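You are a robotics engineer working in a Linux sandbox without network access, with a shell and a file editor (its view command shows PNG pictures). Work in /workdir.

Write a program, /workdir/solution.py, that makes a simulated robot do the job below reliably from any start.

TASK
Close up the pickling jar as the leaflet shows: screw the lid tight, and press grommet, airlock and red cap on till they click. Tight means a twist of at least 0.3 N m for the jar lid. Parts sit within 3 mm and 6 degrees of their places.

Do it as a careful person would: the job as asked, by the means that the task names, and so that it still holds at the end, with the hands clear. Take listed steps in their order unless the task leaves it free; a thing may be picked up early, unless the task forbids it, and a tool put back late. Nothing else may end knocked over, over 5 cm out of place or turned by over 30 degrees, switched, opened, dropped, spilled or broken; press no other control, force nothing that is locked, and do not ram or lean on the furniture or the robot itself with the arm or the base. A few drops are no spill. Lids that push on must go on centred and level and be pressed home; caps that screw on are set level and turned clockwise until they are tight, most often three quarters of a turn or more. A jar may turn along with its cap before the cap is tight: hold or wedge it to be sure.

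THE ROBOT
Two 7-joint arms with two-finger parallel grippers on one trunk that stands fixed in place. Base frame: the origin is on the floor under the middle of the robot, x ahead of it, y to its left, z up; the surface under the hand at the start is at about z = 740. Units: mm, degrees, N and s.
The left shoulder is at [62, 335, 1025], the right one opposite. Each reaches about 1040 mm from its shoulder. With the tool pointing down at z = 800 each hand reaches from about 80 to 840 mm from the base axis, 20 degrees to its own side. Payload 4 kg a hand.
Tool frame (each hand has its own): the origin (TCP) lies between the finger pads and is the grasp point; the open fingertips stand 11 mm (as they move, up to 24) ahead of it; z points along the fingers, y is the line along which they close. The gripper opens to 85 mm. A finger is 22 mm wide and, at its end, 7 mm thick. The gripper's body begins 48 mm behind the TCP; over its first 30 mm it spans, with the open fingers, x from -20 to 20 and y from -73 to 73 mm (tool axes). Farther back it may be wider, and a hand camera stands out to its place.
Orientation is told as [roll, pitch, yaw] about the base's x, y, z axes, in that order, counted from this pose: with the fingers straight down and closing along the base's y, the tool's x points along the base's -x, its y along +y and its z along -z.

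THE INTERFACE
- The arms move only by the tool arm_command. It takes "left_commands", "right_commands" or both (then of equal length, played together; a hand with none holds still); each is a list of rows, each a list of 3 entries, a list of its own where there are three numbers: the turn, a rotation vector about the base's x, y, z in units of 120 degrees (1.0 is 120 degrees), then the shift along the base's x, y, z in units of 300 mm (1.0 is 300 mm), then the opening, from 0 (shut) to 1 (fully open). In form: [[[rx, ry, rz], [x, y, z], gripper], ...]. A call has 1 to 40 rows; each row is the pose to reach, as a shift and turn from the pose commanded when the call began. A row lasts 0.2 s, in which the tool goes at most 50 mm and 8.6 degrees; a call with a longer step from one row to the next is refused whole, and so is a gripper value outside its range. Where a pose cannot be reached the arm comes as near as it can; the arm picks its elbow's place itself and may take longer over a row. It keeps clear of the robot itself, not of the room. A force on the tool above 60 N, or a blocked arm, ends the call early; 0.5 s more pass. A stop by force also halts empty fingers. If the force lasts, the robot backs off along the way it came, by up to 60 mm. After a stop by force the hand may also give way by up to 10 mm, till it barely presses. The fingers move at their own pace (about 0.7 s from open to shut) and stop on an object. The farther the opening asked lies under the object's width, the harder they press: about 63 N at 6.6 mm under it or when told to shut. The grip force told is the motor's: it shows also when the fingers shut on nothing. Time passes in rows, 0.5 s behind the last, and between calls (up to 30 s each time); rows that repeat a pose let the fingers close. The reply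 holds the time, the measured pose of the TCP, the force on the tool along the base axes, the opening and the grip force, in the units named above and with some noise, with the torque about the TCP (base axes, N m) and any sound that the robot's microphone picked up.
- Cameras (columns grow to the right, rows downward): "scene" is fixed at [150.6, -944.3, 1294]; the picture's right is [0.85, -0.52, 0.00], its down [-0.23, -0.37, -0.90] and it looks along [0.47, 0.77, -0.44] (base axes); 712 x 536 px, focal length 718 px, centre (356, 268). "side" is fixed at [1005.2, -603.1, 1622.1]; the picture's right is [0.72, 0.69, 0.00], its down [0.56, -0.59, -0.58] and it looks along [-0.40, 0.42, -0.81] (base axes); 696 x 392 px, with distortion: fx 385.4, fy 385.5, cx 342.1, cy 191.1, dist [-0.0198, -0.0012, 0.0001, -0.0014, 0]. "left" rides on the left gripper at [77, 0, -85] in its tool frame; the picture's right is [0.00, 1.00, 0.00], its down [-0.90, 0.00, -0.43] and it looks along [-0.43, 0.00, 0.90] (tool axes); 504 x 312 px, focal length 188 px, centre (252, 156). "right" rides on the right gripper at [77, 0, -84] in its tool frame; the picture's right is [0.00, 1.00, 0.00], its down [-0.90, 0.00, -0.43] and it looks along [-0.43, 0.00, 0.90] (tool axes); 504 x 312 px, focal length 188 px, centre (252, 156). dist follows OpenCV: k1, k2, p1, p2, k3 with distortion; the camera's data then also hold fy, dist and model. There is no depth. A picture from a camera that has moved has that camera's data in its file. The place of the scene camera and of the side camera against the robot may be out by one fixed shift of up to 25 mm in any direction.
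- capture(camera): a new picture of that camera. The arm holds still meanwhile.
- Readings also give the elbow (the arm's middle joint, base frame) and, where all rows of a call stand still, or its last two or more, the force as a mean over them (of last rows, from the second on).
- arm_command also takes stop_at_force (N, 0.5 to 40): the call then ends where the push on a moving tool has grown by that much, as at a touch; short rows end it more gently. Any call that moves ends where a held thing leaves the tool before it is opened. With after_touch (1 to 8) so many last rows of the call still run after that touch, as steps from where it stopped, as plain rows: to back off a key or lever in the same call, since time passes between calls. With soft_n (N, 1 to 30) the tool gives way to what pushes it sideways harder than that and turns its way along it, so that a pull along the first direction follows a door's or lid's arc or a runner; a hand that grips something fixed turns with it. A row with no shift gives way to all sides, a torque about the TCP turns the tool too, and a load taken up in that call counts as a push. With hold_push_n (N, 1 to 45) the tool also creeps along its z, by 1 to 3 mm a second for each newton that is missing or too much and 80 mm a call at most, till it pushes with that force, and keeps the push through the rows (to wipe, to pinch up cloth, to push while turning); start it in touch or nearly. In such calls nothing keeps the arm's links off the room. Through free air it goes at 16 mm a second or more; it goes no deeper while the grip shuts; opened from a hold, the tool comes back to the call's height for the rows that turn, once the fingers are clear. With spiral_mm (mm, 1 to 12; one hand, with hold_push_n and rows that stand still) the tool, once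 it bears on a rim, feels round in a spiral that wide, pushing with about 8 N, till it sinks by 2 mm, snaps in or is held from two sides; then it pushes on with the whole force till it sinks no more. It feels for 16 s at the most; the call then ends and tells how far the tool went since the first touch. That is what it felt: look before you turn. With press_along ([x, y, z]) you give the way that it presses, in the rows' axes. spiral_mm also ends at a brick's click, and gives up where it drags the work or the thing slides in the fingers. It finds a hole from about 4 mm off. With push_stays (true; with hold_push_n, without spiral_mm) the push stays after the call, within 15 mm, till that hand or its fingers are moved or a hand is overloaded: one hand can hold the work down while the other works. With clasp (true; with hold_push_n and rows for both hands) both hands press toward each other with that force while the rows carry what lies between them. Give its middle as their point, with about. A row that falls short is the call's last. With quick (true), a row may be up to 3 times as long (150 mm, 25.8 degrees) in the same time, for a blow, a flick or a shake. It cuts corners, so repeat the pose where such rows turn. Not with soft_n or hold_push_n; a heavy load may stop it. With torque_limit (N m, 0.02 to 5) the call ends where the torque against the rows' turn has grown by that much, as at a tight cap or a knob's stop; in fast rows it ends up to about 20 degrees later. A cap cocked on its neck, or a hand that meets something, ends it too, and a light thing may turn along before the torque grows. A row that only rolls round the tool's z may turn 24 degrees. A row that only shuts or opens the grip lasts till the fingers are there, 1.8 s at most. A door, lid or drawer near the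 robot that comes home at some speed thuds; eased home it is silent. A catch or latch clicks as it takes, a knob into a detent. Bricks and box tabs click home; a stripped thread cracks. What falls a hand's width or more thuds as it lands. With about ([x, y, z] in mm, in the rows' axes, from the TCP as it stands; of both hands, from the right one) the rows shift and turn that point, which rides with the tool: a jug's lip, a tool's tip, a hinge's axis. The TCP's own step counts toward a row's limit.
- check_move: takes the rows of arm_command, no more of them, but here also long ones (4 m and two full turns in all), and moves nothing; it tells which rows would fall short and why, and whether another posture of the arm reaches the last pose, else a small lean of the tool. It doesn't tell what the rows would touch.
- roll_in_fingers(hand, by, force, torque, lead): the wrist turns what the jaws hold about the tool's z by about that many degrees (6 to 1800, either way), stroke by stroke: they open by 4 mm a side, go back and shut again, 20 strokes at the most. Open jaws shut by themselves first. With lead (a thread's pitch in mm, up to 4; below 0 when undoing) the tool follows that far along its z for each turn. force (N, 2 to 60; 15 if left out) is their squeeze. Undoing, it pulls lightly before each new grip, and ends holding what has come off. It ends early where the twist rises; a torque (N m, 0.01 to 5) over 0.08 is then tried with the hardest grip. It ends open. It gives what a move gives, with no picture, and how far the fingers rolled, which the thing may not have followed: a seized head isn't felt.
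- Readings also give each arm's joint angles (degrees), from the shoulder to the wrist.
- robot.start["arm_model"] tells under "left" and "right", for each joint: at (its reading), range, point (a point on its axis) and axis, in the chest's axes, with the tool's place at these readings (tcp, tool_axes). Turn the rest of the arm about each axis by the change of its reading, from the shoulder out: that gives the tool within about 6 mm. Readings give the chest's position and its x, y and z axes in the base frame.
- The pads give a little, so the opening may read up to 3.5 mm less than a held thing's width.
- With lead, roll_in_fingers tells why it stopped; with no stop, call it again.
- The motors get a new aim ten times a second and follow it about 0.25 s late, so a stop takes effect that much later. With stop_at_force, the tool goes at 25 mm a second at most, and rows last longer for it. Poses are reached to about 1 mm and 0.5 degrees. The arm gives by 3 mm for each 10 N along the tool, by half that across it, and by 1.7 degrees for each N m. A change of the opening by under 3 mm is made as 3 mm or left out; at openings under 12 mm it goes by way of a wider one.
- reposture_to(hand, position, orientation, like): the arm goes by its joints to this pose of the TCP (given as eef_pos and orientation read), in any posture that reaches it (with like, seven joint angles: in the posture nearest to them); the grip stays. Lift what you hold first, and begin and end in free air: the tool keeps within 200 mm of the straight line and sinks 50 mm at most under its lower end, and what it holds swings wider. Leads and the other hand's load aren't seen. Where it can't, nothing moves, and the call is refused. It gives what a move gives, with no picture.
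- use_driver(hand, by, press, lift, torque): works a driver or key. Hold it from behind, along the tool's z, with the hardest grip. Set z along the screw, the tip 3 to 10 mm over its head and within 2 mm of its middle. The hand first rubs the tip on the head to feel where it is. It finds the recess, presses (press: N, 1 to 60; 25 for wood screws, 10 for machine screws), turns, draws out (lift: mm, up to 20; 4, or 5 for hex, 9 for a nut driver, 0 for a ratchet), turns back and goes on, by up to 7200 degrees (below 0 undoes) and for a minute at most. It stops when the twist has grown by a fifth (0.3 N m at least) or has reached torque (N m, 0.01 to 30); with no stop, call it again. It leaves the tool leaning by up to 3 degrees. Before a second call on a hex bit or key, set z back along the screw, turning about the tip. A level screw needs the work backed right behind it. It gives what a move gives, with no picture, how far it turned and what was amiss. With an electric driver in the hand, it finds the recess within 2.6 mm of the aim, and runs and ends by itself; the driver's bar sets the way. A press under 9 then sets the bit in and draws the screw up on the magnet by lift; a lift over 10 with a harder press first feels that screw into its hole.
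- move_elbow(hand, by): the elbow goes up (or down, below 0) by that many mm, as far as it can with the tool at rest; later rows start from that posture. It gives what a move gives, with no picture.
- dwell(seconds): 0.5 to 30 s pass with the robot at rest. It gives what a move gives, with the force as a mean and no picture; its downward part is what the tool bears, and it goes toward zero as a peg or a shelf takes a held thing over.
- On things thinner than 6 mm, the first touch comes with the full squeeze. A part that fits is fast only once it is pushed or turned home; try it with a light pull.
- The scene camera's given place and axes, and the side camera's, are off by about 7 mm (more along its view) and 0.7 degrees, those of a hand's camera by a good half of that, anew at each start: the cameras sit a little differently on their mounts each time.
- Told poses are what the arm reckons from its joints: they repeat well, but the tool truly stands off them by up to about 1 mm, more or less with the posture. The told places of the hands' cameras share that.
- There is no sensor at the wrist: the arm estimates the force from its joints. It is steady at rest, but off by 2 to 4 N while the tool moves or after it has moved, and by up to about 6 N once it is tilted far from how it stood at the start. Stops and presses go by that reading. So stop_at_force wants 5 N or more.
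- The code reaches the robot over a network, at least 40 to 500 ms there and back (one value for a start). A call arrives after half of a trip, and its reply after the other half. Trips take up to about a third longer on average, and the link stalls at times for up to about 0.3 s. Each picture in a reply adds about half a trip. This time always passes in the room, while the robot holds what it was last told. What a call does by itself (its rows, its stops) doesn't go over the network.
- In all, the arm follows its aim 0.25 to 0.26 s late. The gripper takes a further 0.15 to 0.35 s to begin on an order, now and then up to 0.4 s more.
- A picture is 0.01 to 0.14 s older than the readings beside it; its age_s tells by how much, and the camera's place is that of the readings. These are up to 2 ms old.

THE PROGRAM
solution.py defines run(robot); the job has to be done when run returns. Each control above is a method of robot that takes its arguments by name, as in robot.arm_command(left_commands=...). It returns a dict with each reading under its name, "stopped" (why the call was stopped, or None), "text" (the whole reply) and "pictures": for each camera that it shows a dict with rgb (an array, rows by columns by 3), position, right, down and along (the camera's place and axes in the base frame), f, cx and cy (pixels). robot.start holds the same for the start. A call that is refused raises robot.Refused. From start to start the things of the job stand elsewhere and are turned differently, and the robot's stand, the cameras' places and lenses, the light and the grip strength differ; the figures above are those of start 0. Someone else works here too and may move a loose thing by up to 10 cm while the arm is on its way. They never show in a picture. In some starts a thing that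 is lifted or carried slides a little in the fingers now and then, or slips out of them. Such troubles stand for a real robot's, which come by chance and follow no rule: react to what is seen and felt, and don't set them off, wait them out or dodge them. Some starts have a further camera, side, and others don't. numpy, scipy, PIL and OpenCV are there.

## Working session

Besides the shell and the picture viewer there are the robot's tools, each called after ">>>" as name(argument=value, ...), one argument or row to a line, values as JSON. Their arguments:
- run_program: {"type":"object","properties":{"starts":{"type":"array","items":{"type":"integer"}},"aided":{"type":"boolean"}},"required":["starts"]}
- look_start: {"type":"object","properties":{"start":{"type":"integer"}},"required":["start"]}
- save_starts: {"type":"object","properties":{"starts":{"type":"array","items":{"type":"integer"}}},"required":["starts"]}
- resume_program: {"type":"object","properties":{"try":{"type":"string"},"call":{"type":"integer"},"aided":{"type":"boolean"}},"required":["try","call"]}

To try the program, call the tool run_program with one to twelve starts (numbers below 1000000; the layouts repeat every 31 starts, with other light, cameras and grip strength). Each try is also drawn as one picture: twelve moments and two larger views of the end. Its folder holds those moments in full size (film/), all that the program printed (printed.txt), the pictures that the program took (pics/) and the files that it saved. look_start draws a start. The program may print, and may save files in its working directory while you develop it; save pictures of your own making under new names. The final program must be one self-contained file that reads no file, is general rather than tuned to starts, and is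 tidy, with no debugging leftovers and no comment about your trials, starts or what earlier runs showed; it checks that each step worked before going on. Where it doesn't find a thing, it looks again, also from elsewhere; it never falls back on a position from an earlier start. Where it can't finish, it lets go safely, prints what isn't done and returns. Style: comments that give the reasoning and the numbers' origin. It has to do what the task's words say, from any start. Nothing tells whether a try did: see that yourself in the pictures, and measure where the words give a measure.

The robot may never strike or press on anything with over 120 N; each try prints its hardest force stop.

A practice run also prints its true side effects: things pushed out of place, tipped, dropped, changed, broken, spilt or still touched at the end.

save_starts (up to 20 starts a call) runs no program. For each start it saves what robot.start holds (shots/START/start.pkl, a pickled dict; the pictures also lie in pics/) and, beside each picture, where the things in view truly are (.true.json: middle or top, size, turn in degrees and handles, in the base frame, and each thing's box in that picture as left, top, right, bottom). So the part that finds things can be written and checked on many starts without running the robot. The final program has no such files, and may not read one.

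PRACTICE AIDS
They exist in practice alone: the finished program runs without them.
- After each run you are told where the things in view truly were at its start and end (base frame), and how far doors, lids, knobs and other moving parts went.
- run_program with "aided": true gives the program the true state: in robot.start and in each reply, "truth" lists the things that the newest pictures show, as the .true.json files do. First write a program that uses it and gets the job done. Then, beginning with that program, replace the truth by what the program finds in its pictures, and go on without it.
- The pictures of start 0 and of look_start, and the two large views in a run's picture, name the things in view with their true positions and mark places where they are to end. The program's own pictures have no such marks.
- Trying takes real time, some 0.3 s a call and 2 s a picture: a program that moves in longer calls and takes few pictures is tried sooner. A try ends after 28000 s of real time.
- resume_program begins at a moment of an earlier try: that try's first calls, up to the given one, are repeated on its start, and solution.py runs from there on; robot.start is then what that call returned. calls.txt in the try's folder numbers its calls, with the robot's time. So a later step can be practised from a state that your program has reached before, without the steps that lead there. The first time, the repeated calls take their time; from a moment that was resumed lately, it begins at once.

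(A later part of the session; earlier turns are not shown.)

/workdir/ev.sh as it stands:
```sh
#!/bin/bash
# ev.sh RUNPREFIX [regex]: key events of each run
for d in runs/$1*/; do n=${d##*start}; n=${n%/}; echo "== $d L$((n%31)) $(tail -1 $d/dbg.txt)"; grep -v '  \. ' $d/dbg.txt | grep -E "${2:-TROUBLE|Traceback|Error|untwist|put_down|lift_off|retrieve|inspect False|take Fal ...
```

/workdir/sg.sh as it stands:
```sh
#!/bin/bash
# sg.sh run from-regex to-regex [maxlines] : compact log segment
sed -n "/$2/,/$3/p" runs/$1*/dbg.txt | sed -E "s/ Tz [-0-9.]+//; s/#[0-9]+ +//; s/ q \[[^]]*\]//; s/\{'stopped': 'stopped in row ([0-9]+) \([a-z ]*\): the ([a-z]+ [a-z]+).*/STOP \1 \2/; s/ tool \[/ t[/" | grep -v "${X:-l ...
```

```bash
cd /workdir; X=line_up ./sg.sh 016_start1024 '===== gasket' '^300s' 30; echo ...;  ./sg.sh 016_start1024 '^390s' '===== lid' 50
```

```text
258s ===== gasket
264s . l 22 [449.5,385.3,980.0] [-0.1,25.2,179.9] F [1.6,0.7,-0.2] w 85.1 0.0 
268s . r 10 [554.4,-183.0,829.6] [-0.2,9.9,-148.2] F [-1.5,0.9,1.6] w 85.1 0.2 
271s . r 12 [417.5,38.4,829.1] [0.2,10.0,-148.2] F [0.1,0.9,-0.3] w 85.1 0.0 
271s located right 2 gasket [537.2,-40.1,744.4] tilt 178.8 sup 0.64/200 ERR [-1.8,-0.1,-0.6] ttilt 180 
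271s grasp right cost 5.2 slant 10 lean 10 twist 0 open 21 w 7
276s . r 9 [538.8,-64.1,817.3] [0.3,9.9,-149.9] F [-1.0,1.1,1.5] w 21.8 0.0 
277s . r 2 [539.3,-63.0,807.8] [-0.2,10.0,-150.0] F [-0.3,0.2,1.9] w 21.8 0.2 
280s . r 9 [547.0,-59.4,768.3] [-0.2,10.0,-150.0] F [-0.7,1.1,2.9] w 21.8 0.1 
286s . r 1 [546.8,-59.6,768.9] [-0.2,10.0,-150.0] F [-0.3,1.6,4.3] w 10.2 42.7 
287s . r 1 [546.3,-59.4,768.4] [-0.2,10.0,-150.0] F [-1.0,1.5,3.7] w 12.2 0.2 
289s . r 5 [538.6,-64.7,822.8] [-0.1,10.2,-150.0] F [-1.3,1.4,0.7] w 12.5 0.3 
289s TROUBLE in close_on the fingers closed to 10 mm without it 
293s . r 8 [553.0,-182.1,827.0] [0.1,10.1,-148.2] F [-0.8,1.5,4.3] w 85.1 0.1 
296s . r 12 [416.6,38.4,828.3] [0.1,10.0,-148.1] F [-0.2,0.4,2.5] w 85.1 0.0 
296s located right 2 gasket [538.7,-40.8,744.6] tilt 179.1 sup 0.64/202 ERR [-2.3,-0.8,-0.4] ttilt 180 
296s grasp right cost 5.2 slant 10 lean 10 twist 0 open 21 w 7
301s . r 10 [540.6,-65.3,817.4] [-0.2,9.8,-150.0] F [-1.8,3.8,1.8] w 20.8 0.1 
303s . r 2 [540.5,-63.4,807.3] [-0.1,10.3,-150.0] F [-2.4,1.3,1.5] w 20.8 0.0 
305s . r 8 [547.4,-59.9,768.3] [0.3,9.7,-150.0] F [0.2,0.9,2.0] w 20.8 0.1 
311s . r 1 [547.5,-60.4,769.2] [0.3,9.7,-150.0] F [-0.4,0.5,3.8] w 10.9 42.2 
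312s . r 1 [547.3,-60.6,768.9] [0.3,9.7,-150.0] F [-0.2,0.5,2.0] w 11.5 0.1 
314s . r 5 [539.2,-64.3,823.1] [0.3,9.7,-150.0] F [0.6,1.4,0.8] w 11.5 0.2 
314s TROUBLE in close_on the fingers closed to 11 mm without it 
318s . r 9 [555.5,-183.9,827.6] [-0.4,10.0,-148.6] F [-0.1,1.5,1.1] w 84.8 0.0 
321s . r 12 [417.8,37.2,827.7] [0.1,10.3,-148.1] F [-1.4,1.4,2.2] w 84.8 0.0 
321s located right 2 gasket [539.7,-41.8,744.4] tilt 179.0 sup 0.65/200 ERR [-1.3,0.2,-1.6] ttilt 177 
321s grasp right cost 5.2 slant 10 lean 10 twist 1 open 21 w 7
326s . r 10 [541.2,-64.9,817.4] [0.2,9.9,-150.0] F [-0.4,0.0,4.0] w 20.8 0.0 
328s . r 2 [541.9,-64.9,807.8] [0.2,9.8,-150.0] F [-1.1,1.2,2.5] w 20.8 0.0 
...
390s . r 5 [543.2,-66.8,822.4] [-0.4,9.7,-150.0] F [-1.8,0.3,0.0] w 12.2 0.7 
390s TROUBLE in close_on the fingers closed to 11 mm without it 
393s . r 8 [557.8,-185.3,827.4] [0.2,10.0,-148.8] F [-1.8,1.9,1.1] w 85.1 0.0 
397s . r 12 [415.7,29.1,829.0] [0.0,10.0,-149.0] F [0.5,0.4,1.8] w 85.1 0.0 
397s located right 2 gasket [535.3,-51.0,744.6] tilt 178.4 sup 0.43/200 ERR [-1.7,1.0,-0.4] ttilt 180 
397s grasp right cost 5.2 slant 10 lean 10 twist 1 open 21 w 7
402s . r 9 [536.8,-75.0,817.3] [0.1,10.0,-150.1] F [-0.3,0.7,3.0] w 21.1 0.1 
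403s . r 2 [537.9,-74.5,807.4] [0.1,10.0,-150.1] F [-1.4,1.9,1.7] w 21.1 0.1 
406s . r 8 [544.2,-70.5,771.7] [0.1,10.1,-150.0] F [-2.0,0.2,1.9] w 21.1 0.1 STOP 8 force on
407s . r 1 [544.6,-71.1,769.9] [-0.4,10.1,-149.9] F [-1.5,-1.2,5.4] w 21.1 0.2 
408s . r 1 [542.5,-70.3,768.7] [-0.4,10.0,-150.0] F [-1.0,2.5,3.5] w 7.0 42.7 
408s take True w 7.0 f 42.7 [-1.0,-20.0,24.7]
408s -- hand_over
414s . r 24 [610.3,-25.0,994.4] [177.1,85.0,86.9] F [-0.5,1.9,4.1] w 7.0 42.7 
419s . l 23 [590.0,75.0,1031.0] [0.1,40.1,90.2] F [0.2,1.1,2.4] w 85.1 0.0 
419s refit 2 gasket [588.5,-3.6,994.9] tilt 94.8 sup 0.51/225 ERR [-0.5,0.4,-0.1] ttilt 95 t[-1.3,-21.9,21.2] 166.9
419s grasp left cost 6.6 slant 20 lean 95 twist 61 open 25 w 11
428s . l 28 [556.6,65.1,1012.6] [94.3,-1.5,-151.7] F [1.9,1.0,4.2] w 25.0 0.0 
429s . l 2 [560.4,56.6,1012.8] [94.8,-1.5,-151.2] F [2.1,1.5,3.9] w 25.0 0.0 
432s . l 9 [580.4,20.8,1016.7] [94.8,-1.6,-151.7] F [2.4,1.5,4.5] w 25.0 0.1 
433s . l 1 [579.6,20.8,1016.4] [94.5,-1.9,-151.7] F [2.2,0.8,5.8] w 9.9 42.8 
433s take True w 9.9 f 42.8 [-3.0,-23.6,24.0]
435s . r 1 [610.3,-25.1,994.2] [177.5,85.1,87.3] F [-3.2,2.3,3.7] w 12.2 0.1 
436s . r 5 [609.8,-79.3,988.9] [177.8,85.1,87.5] F [-0.3,4.3,2.5] w 12.2 0.0 
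443s . r 29 [450.3,-385.2,980.5] [-0.1,25.1,-180.0] F [-1.4,1.2,1.6] w 12.2 0.1 
447s . r 0 [449.9,-385.2,979.5] [0.0,0.0,179.8] F [-0.7,0.4,1.7] w 12.2 0.0 
447s -- untwist right
452s . l 23 [644.8,-91.1,908.2] [0.0,20.1,145.4] F [0.2,1.5,0.3] w 9.6 43.5 
459s . r 24 [645.2,-192.4,850.8] [2.3,84.7,-117.7] F [-1.5,2.6,4.7] w 85.1 0.1 
459s refit 2 gasket [661.5,-72.6,883.3] tilt 4.3 sup 0.62/148 ERR [0.5,0.4,-0.7] ttilt 4 t[-5.3,-24.5,24.4] 24.4
462s . l 7 [681.6,-116.6,894.4] [0.5,24.0,146.1] F [1.4,2.0,0.6] w 9.6 42.6 
462s refit 2 gasket [699.3,-99.3,869.7] tilt 0.8 sup 0.60/170 ERR [0.3,0.7,-0.3] ttilt 0 t[-5.5,-24.5,24.4] 24.7
464s . l 2 [681.8,-117.2,890.8] [1.0,24.7,146.3] F [1.3,1.9,0.4] w 9.6 42.1 
465s . l 2 [681.9,-117.1,890.5] [1.0,24.7,145.8] F [1.5,1.6,1.0] w 9.6 42.5 
467s . l 5 [682.6,-116.8,878.5] [1.0,24.6,146.3] F [0.9,1.4,2.5] w 9.6 43.0 
467s set_in gasket gap -1.1 F [0.9,1.4,2.5]
468s . l 1 [682.2,-116.5,878.0] [0.9,24.6,146.3] F [0.5,-0.4,0.7] w 16.3 0.0 
470s . l 5 [670.0,-107.9,930.6] [1.0,24.6,146.3] F [1.2,1.0,-0.1] w 16.3 0.0 
470s inspect True gasket [700.0,-99.5,853.5] tilt 0.6 sup 0.66/185 ERR [0.0,0.5,-0.5] ttilt 0 off [0.1,0.3,-1.2]
470s ===== lid
```

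```bash
cd /workdir; ./sg.sh 016_start173 '===== weight' '===== gasket' 60; ./ev.sh 016 'inspect|tight|pressed|set_in' 150
```

```text
44s ===== weight
52s . r 11 [550.7,-271.9,835.5] [0.0,10.2,-157.5] F [0.3,-1.0,0.1] w 85.1 0.1 
56s . r 12 [450.8,-31.8,835.7] [-0.3,10.1,-157.4] F [-0.1,0.2,0.7] w 85.1 0.1 
56s located right 2 weight [557.4,-126.1,750.9] tilt 4.1 sup 0.70/106 ERR [-1.6,1.9,-0.1] ttilt 0 
56s grasp right cost 2.6 slant 10 lean 10 twist 7 open 29.5 w 15.5
60s . r 9 [548.7,-131.1,824.9] [0.1,9.6,-150.1] F [-0.4,-1.5,0.4] w 29.1 0.1 
61s . r 2 [549.6,-131.9,815.7] [-0.1,10.1,-149.6] F [-0.3,-0.6,1.4] w 29.1 0.0 
64s . r 9 [556.3,-128.6,775.5] [-0.1,10.1,-150.1] F [-0.9,-0.3,1.7] w 29.1 0.0 
65s . r 1 [556.7,-127.6,775.8] [-0.1,10.1,-150.1] F [-0.9,-0.6,1.4] w 16.0 28.4 
65s take True w 16.0 f 28.4 [-3.0,-0.0,25.0]
68s . r 10 [657.0,-122.8,916.8] [0.1,10.1,-152.1] F [-1.3,-0.2,0.1] w 0.0 22.6 STOP 9 held thing
68s HEARD thud F [-1.3,-0.2,0.1]
69s . r 2 [657.6,-121.4,916.9] [0.1,10.1,-152.0] F [-1.0,-0.3,-0.4] w 0.0 22.4 
74s . l 22 [644.9,-7.9,851.2] [-1.7,85.0,118.4] F [2.8,0.8,-0.2] w 85.1 0.1 
74s TROUBLE in refit it slipped out of the fingers 
76s . r 1 [657.6,-121.5,917.0] [0.1,10.1,-152.1] F [-0.9,-0.5,-0.3] w 22.7 0.1 
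78s . r 5 [652.3,-124.8,970.9] [0.1,10.1,-152.1] F [0.0,-1.0,-0.5] w 22.7 0.0 
78s -- retrieve
81s . r 8 [698.8,-99.0,933.3] [0.0,-0.1,-159.5] F [-0.2,-1.2,1.1] w 49.9 0.2 
81s inspect False neck [700.1,-98.7,844.0] tilt 0.0 sup 0.46/147 ERR [0.1,1.3,1.0] ttilt 0 off [0.0,0.0,0.5]
81s -- survey
85s . r 11 [560.2,-240.1,985.5] [-0.2,25.1,179.8] F [-0.5,0.0,0.1] w 49.9 0.1 
88s . r 11 [560.8,-460.4,984.6] [-0.2,25.1,179.8] F [-0.9,-1.8,-0.1] w 49.9 0.0 
91s . r 9 [449.7,-385.3,980.1] [0.1,24.7,180.0] F [0.1,-1.7,0.9] w 49.9 0.1 
96s . l 22 [560.0,-20.1,985.0] [0.0,25.0,-180.0] F [0.4,-0.9,-0.9] w 85.1 0.0 
99s . l 11 [559.9,200.3,985.1] [0.0,25.0,-180.0] F [1.2,-1.5,-1.7] w 85.1 0.2 
102s . l 11 [450.4,385.3,979.8] [0.0,25.0,180.0] F [0.1,-1.6,-1.5] w 85.1 0.1 
110s . l 0 [449.6,385.4,979.7] [0.2,0.1,-179.8] F [0.5,-1.5,-0.7] w 85.1 0.0 
110s -- untwist left
110s found neck [700.1,-98.7,844.0] tilt 0.0 sup 0.00/0 ERR [0.1,1.3,1.0] ttilt 0
110s found weight [648.3,-280.0,760.1] tilt 5.9 sup 0.71/94 ERR [-0.7,1.0,1.1] ttilt 0
115s . r 11 [598.9,-414.9,843.4] [0.2,10.1,-174.4] F [-1.5,-0.4,0.8] w 84.8 0.1 
118s . r 12 [575.8,-156.1,843.8] [-0.3,10.2,-174.6] F [-0.4,-1.2,0.6] w 84.8 0.2 
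118s located right 2 weight [647.8,-278.1,758.6] tilt 5.7 sup 0.56/106 ERR [-1.2,2.9,-0.4] ttilt 0 
118s grasp right cost 2.5 slant 10 lean 10 twist -6 open 29.5 w 15.5
122s . r 9 [636.3,-278.2,833.1] [0.1,10.0,180.0] F [0.3,-0.7,0.7] w 30.1 0.1 
124s . r 2 [640.1,-279.6,823.4] [0.1,10.0,180.0] F [0.7,-0.4,0.4] w 30.1 0.1 
126s . r 8 [645.7,-279.8,783.8] [0.1,10.0,180.0] F [-0.2,0.2,0.0] w 30.1 0.1 
128s . r 1 [645.7,-279.7,784.1] [0.2,10.0,180.0] F [-0.2,0.3,0.4] w 16.0 28.9 
128s take True w 16.0 f 28.9 [-1.7,-0.0,25.6]
131s . r 12 [658.1,-121.0,917.1] [-0.2,10.1,-151.9] F [-0.9,-1.0,1.0] w 16.0 28.7 
136s . l 24 [646.1,-5.6,851.5] [0.8,84.8,121.0] F [3.0,1.0,0.0] w 85.1 0.1 
136s refit 2 weight [660.1,-119.9,892.9] tilt 2.9 sup 0.41/102 ERR [-0.9,0.1,0.9] ttilt 0 t[-1.9,-0.0,24.1] 7.2
139s . r 7 [698.5,-99.9,900.2] [0.0,6.8,-152.3] F [-0.7,-0.7,0.5] w 16.0 29.4 
140s . r 2 [698.4,-99.6,895.6] [-0.2,7.3,-151.8] F [-0.2,-0.4,-0.2] w 16.0 28.9 
142s . r 2 [698.4,-99.6,895.3] [-0.2,7.3,-151.8] F [-0.2,-0.3,-0.2] w 16.0 28.8 
145s . r 12 [699.2,-99.4,869.0] [0.3,7.4,-152.2] F [-1.6,-1.5,4.3] w 16.0 28.8 
145s set_in weight gap 1.6 F [-1.6,-1.5,4.3]
146s . r 1 [699.2,-99.4,868.9] [0.3,7.5,-152.2] F [-0.5,-1.2,0.6] w 23.7 0.0 
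148s . r 5 [693.8,-101.9,920.7] [0.5,7.0,-152.2] F [-0.6,-0.4,-0.7] w 23.7 0.0 
148s inspect True neck [699.5,-99.1,843.9] tilt 0.0 sup 0.42/123 ERR [-0.5,0.9,0.9] ttilt 0 off [0.0,0.0,0.5]
148s ===== gasket
== runs/016_start1024/ L1 995s #456 cpu 34
255s #101 set_in weight gap 0.3 F [-1.6,0.4,6.1]
258s #105 inspect True neck [699.1,-100.0,842.5] tilt 0.0 sup 0.52/115 ERR [-0.9,0.0,-0.5] ttilt 0 off [0.0,-0.0,0.5]
467s #200 set_in gasket gap -1.1 F [0.9,1.4,2.5]
470s #204 inspect True gasket [700.0,-99.5,853.5] tilt 0.6 sup 0.66/185 ERR [0.0,0.5,-0.5] ttilt 0 off [0.1,0.3,-1.2]
524s #227 set_in lid gap -0.5 F [1.5,0.9,3.9]
527s #231 inspect True lid [700.6,-99.3,868.8] tilt 0.6 sup 0.44/204 ERR [0.6,0.7,0.8] ttilt 0 off [0.4,0.5,-0.1]
552s #238 inspect True lid [700.5,-100.0,866.8] tilt 0.6 sup 0.68/223 ERR [0.5,-0.0,-1.2] ttilt 0 off [0.3,-0.2,-2.0]
619s #270 tight True idle -0.00
622s #274 inspect True lid [699.3,-99.3,859.3] tilt 1.6 sup 0.65/224 ERR [-0.7,0.7,-0.7] ttilt 0 off [-0.9,0.5,-9.5]
666s #296 set_in grommet gap 1.6 F [0.7,1.6,7.3]
670s #300 inspect True grommet [698.9,-99.9,876.5] tilt 2.6 sup 0.82/37 ERR [-1.1,0.1,-1.5] ttilt 0 off [0.5,-0.2,0.1]
698s #313 pressed 1 of 1
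753s #339 set_in airlock gap 1.0 F [-0.3,1.0,7.7]
756s #343 inspect True lid [698.6,-100.0,858.8] tilt 0.0 sup 0.63/70 ERR [-1.4,-0.0,-1.2] ttilt 0 off [0.0,0.0,-40.5]
780s #356 pressed 2 of 2
827s #380 set_in cup gap 20.7 F [-2.6,2.2,2.7]
834s #386 inspect True lid [698.3,-100.2,859.4] tilt 0.0 sup 0.84/51 ERR [-1.7,-0.2,-0.6] ttilt 0 off [-0.0,-0.0,-53.5]
837s #389 inspect False lid [698.0,-100.0,859.6] tilt 0.0 sup 0.78/49 ERR [-2.0,-0.0,-0.4] ttilt 0 off [-0.0,0.0,-77.5]
937s #432 set_in cap gap 1.5 F [0.9,1.4,3.9]
940s #436 inspect True cap [699.9,-99.8,938.8] tilt 0.5 sup 0.84/108 ERR [-0.1,0.2,-0.2] ttilt 0 off [0.2,-0.6,1.0]
983s #452 pressed 3 of 3
== runs/016_start173/ L18 690s #359 cpu 24
81s #36 inspect False neck [700.1,-98.7,844.0] tilt 0.0 sup 0.46/147 ERR [0.1,1.3,1.0] ttilt 0 off [0.0,0.0,0.5]
145s #65 set_in weight gap 1.6 F [-1.6,-1.5,4.3]
148s #69 inspect True neck [699.5,-99.1,843.9] tilt 0.0 sup 0.42/123 ERR [-0.5,0.9,0.9] ttilt 0 off [0.0,0.0,0.5]
192s #91 set_in gasket gap -0.5 F [0.7,0.5,1.8]
194s #95 inspect True gasket [699.3,-100.3,852.9] tilt 3.0 sup 0.49/145 ERR [0.3,-0.3,-1.1] ttilt 0 off [-0.2,0.1,-2.2]
236s #116 set_in lid gap -0.5 F [2.0,-0.1,1.6]
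239s #120 inspect True lid [699.7,-100.4,869.2] tilt 0.3 sup 0.43/210 ERR [-0.3,-0.4,1.2] ttilt 0 off [0.2,-0.1,0.2]
263s #127 inspect True lid [699.4,-98.9,868.8] tilt 0.4 sup 0.66/232 ERR [-0.6,1.1,0.8] ttilt 0 off [-0.1,1.4,-0.2]
351s #171 tight False idle -0.00
394s #200 tight True idle -0.03
396s #204 inspect True lid [699.4,-99.0,860.6] tilt 0.2 sup 0.63/247 ERR [-0.6,1.0,0.6] ttilt 0 off [-0.1,1.3,-8.4]
467s #239 set_in grommet gap 1.9 F [0.3,-1.2,5.9]
470s #243 inspect True grommet [699.1,-99.4,876.8] tilt 1.9 sup 0.78/35 ERR [-0.9,0.6,-1.2] ttilt 0 off [0.2,-0.0,0.0]
486s #251 pressed 1 of 1
537s #275 set_in airlock gap 1.9 F [3.3,-1.4,3.7]
540s #279 inspect True lid [698.4,-99.5,859.9] tilt 0.0 sup 0.38/75 ERR [-1.6,0.5,-0.1] ttilt 0 off [0.0,-0.0,-40.5]
563s #291 pressed 2 of 2
611s #315 set_in cup gap 20.6 F [-1.4,-1.1,1.7]
618s #321 inspect True lid [698.8,-99.1,861.0] tilt 0.0 sup 0.78/53 ERR [-1.2,0.9,1.0] ttilt 0 off [0.0,0.0,-53.5]
658s #342 set_in cap gap 1.0 F [0.1,-0.7,2.1]
661s #346 inspect True cap [698.9,-99.4,939.5] tilt 0.7 sup 0.76/112 ERR [-1.1,0.6,0.5] ttilt 0 off [-0.1,0.2,1.1]
678s #355 pressed 3 of 3
== runs/016_start181/ L26 524s #300 cpu 20
76s #34 set_in weight gap 1.1 F [-0.6,2.0,5.0]
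79s #38 inspect True neck [699.2,-99.9,843.0] tilt 0.0 sup 0.56/102 ERR [-0.8,0.1,-0.0] ttilt 0 off [0.0,-0.0,0.5]
121s #61 set_in gasket gap 3.3 F [-4.6,-1.7,6.4]
124s #65 inspect True gasket [700.1,-100.4,853.2] tilt 0.4 sup 0.63/180 ERR [-0.9,-0.4,-0.8] ttilt 0 off [-0.2,0.1,-0.1]
164s #87 set_in lid gap 0.3 F [1.9,-1.1,2.1]
166s #91 inspect True lid [699.6,-100.1,867.9] tilt 0.3 sup 0.41/214 ERR [-0.4,-0.1,-0.1] ttilt 0 off [-0.2,0.0,0.7]
189s #98 inspect True lid [700.3,-100.2,867.6] tilt 0.5 sup 0.65/235 ERR [0.3,-0.2,-0.4] ttilt 0 off [0.5,-0.1,0.4]
262s #142 tight False idle -0.01
279s #154 tight True idle -0.00
281s #158 inspect True lid [700.2,-100.2,859.5] tilt 0.6 sup 0.64/234 ERR [0.2,-0.2,-0.5] ttilt 0 off [0.5,-0.1,-7.7]
327s #181 set_in grommet gap 2.1 F [-1.7,-2.0,5.3]
330s #185 inspect True grommet [700.1,-100.6,876.5] tilt 1.4 sup 0.83/39 ERR [0.1,-0.6,-1.5] ttilt 0 off [0.4,-0.4,0.4]
345s #195 pressed 1 of 1
390s #219 set_in airlock gap 2.1 F [0.0,-2.2,7.2]
393s #223 inspect True lid [699.6,-100.4,858.7] tilt 0.0 sup 0.46/79 ERR [-0.4,-0.4,-1.3] ttilt 0 off [0.0,0.0,-40.5]
411s #233 pressed 2 of 2
453s #257 set_in cup gap 21.4 F [-2.2,-1.4,1.2]
460s #263 inspect True lid [699.7,-100.3,859.3] tilt 0.0 sup 0.74/53 ERR [-0.3,-0.3,-0.7] ttilt 0 off [0.0,-0.0,-53.5]
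496s #284 set_in cap gap 2.0 F [-2.1,-1.3,4.0]
500s #288 inspect True cap [699.9,-100.7,938.4] tilt 0.3 sup 0.73/117 ERR [-0.1,-0.7,-0.6] ttilt 0 off [-0.0,-0.2,1.9]
512s #296 pressed 3 of 3
== runs/016_start186/ L0 575s #281 cpu 21
89s #34 set_in weight gap 1.6 F [-1.1,-0.5,5.0]
92s #38 inspect True neck [699.3,-200.6,843.4] tilt 0.0 sup 0.37/119 ERR [-0.7,-0.6,0.4] ttilt 0 off [-0.0,-0.0,0.5]
148s #66 set_in gasket gap 0.6 F [-1.7,-1.4,4.2]
152s #70 inspect True gasket [700.0,-200.6,854.5] tilt 0.2 sup 0.65/216 ERR [-0.0,0.4,0.5] ttilt 0 off [0.2,0.2,0.4]
194s #91 set_in lid gap 1.0 F [-0.4,0.9,4.6]
198s #95 inspect True lid [699.3,-199.9,868.7] tilt 0.8 sup 0.57/218 ERR [-0.7,0.1,0.7] ttilt 0 off [-0.4,1.1,1.4]
204s #98 inspect True lid [700.4,-200.8,867.9] tilt 1.4 sup 0.66/250 ERR [0.4,-0.8,-0.1] ttilt 0 off [0.7,0.3,0.6]
270s #127 tight True idle -0.01
272s #131 inspect True lid [699.8,-199.9,860.4] tilt 1.0 sup 0.69/253 ERR [-0.2,0.1,0.4] ttilt 0 off [0.1,1.1,-6.9]
318s #153 set_in grommet gap 2.0 F [-2.8,-1.3,8.0]
322s #157 inspect True grommet [699.3,-200.6,877.8] tilt 1.9 sup 0.81/41 ERR [-0.7,-0.6,-0.2] ttilt 0 off [0.0,0.1,0.7]
352s #171 pressed 1 of 1
408s #196 set_in airlock gap 1.9 F [2.0,-2.0,5.4]
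412s #200 inspect True lid [699.1,-200.5,859.7] tilt 0.0 sup 0.53/71 ERR [-0.9,-0.5,-0.3] ttilt 0 off [0.0,0.0,-40.5]
436s #212 pressed 2 of 2
486s #236 set_in cup gap 20.7 F [-0.9,-1.3,2.3]
496s #242 inspect True lid [698.1,-200.3,860.9] tilt 0.0 sup 0.65/55 ERR [-1.9,-0.3,0.9] ttilt 0 off [0.0,0.0,-53.5]
540s #263 set_in cap gap 0.9 F [1.7,-0.3,5.4]
543s #267 inspect True cap [698.9,-200.8,939.7] tilt 0.9 sup 0.74/116 ERR [-1.1,-0.8,0.7] ttilt 0 off [0.1,-0.4,1.2]
562s #277 pressed 3 of 3
```

View /workdir/runs/016_start173/film.png

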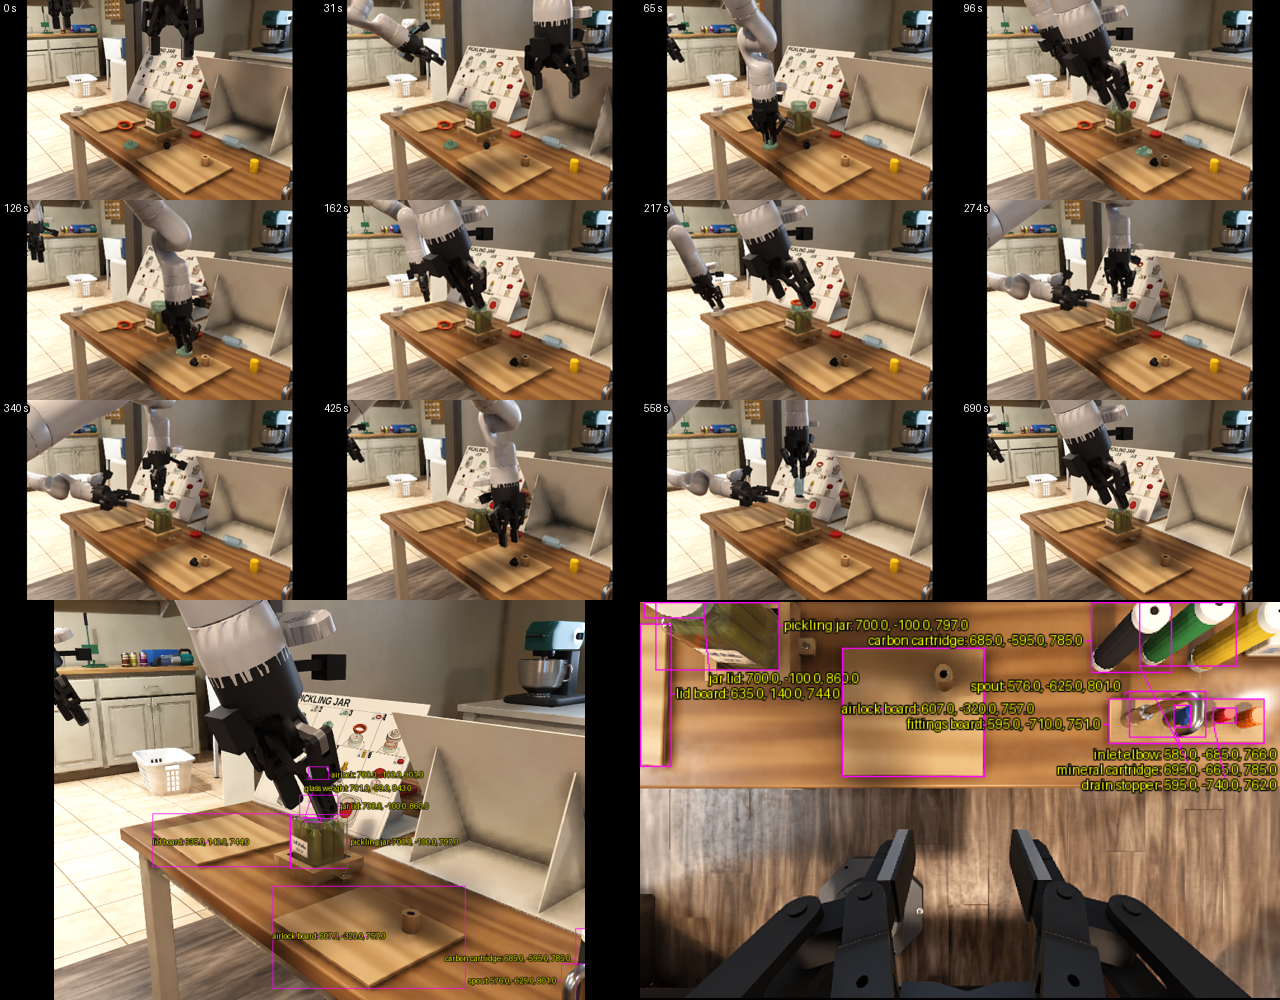

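```bash
cd /workdir; cp -r src src_v4; cat lg.py | head -50; grep -n "seen\b" src/job.py src/find.py | head
```

```text
from t1 import *
exec(open('src/arms.py').read()+open('src/job.py').read())
np.set_printoptions(suppress=True,precision=2,linewidth=200)
def log(run): return pickle.load(open(glob.glob(f'runs/{run}*/log.pkl')[0],'rb'))
def V(e):
    v=mkview(e,e['mount']); v.hiding=[Body(*h) for h in e['hiding']]; return v
def B(b): return 'None' if b is None else f"{b.name} {b.centre.round(1)} ax {b.axis.round(2)} s{b.support:.2f}/{b.seen}"
def crop(v,c,size=250,mm=110):
    uv,z=v.project(np.array(c,float)); s=max(int(mm*v.f/z),8)
    return cv2.resize(cv2.getRectSubPix(v.rgb[...,::-1].copy(),(s,s),tuple(map(float,uv))),(size,size),interpolation=cv2.INTER_CUBIC).clip(0,255).astype('u1')
def sel(l,s): return [e for e in l if any(c.startswith(s) for c in e['ctx'])]
src/job.py:62:        self.loose = {}     # parts lying about, as last seen
src/job.py:132:        raise Trouble('it is nowhere to be seen' if self.stack else 'the jar is nowhere to be seen')
src/job.py:191:                raise Trouble('it is not where it was seen')
src/find.py:25:        seen = np.float32(view.shows(uv, depth))
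src/find.py:26:        like = view.sample(view.likeness(colour), uv) * seen
src/find.py:27:        share = [cv2.filter2D(seen, -1, k) for k in kernels]
```

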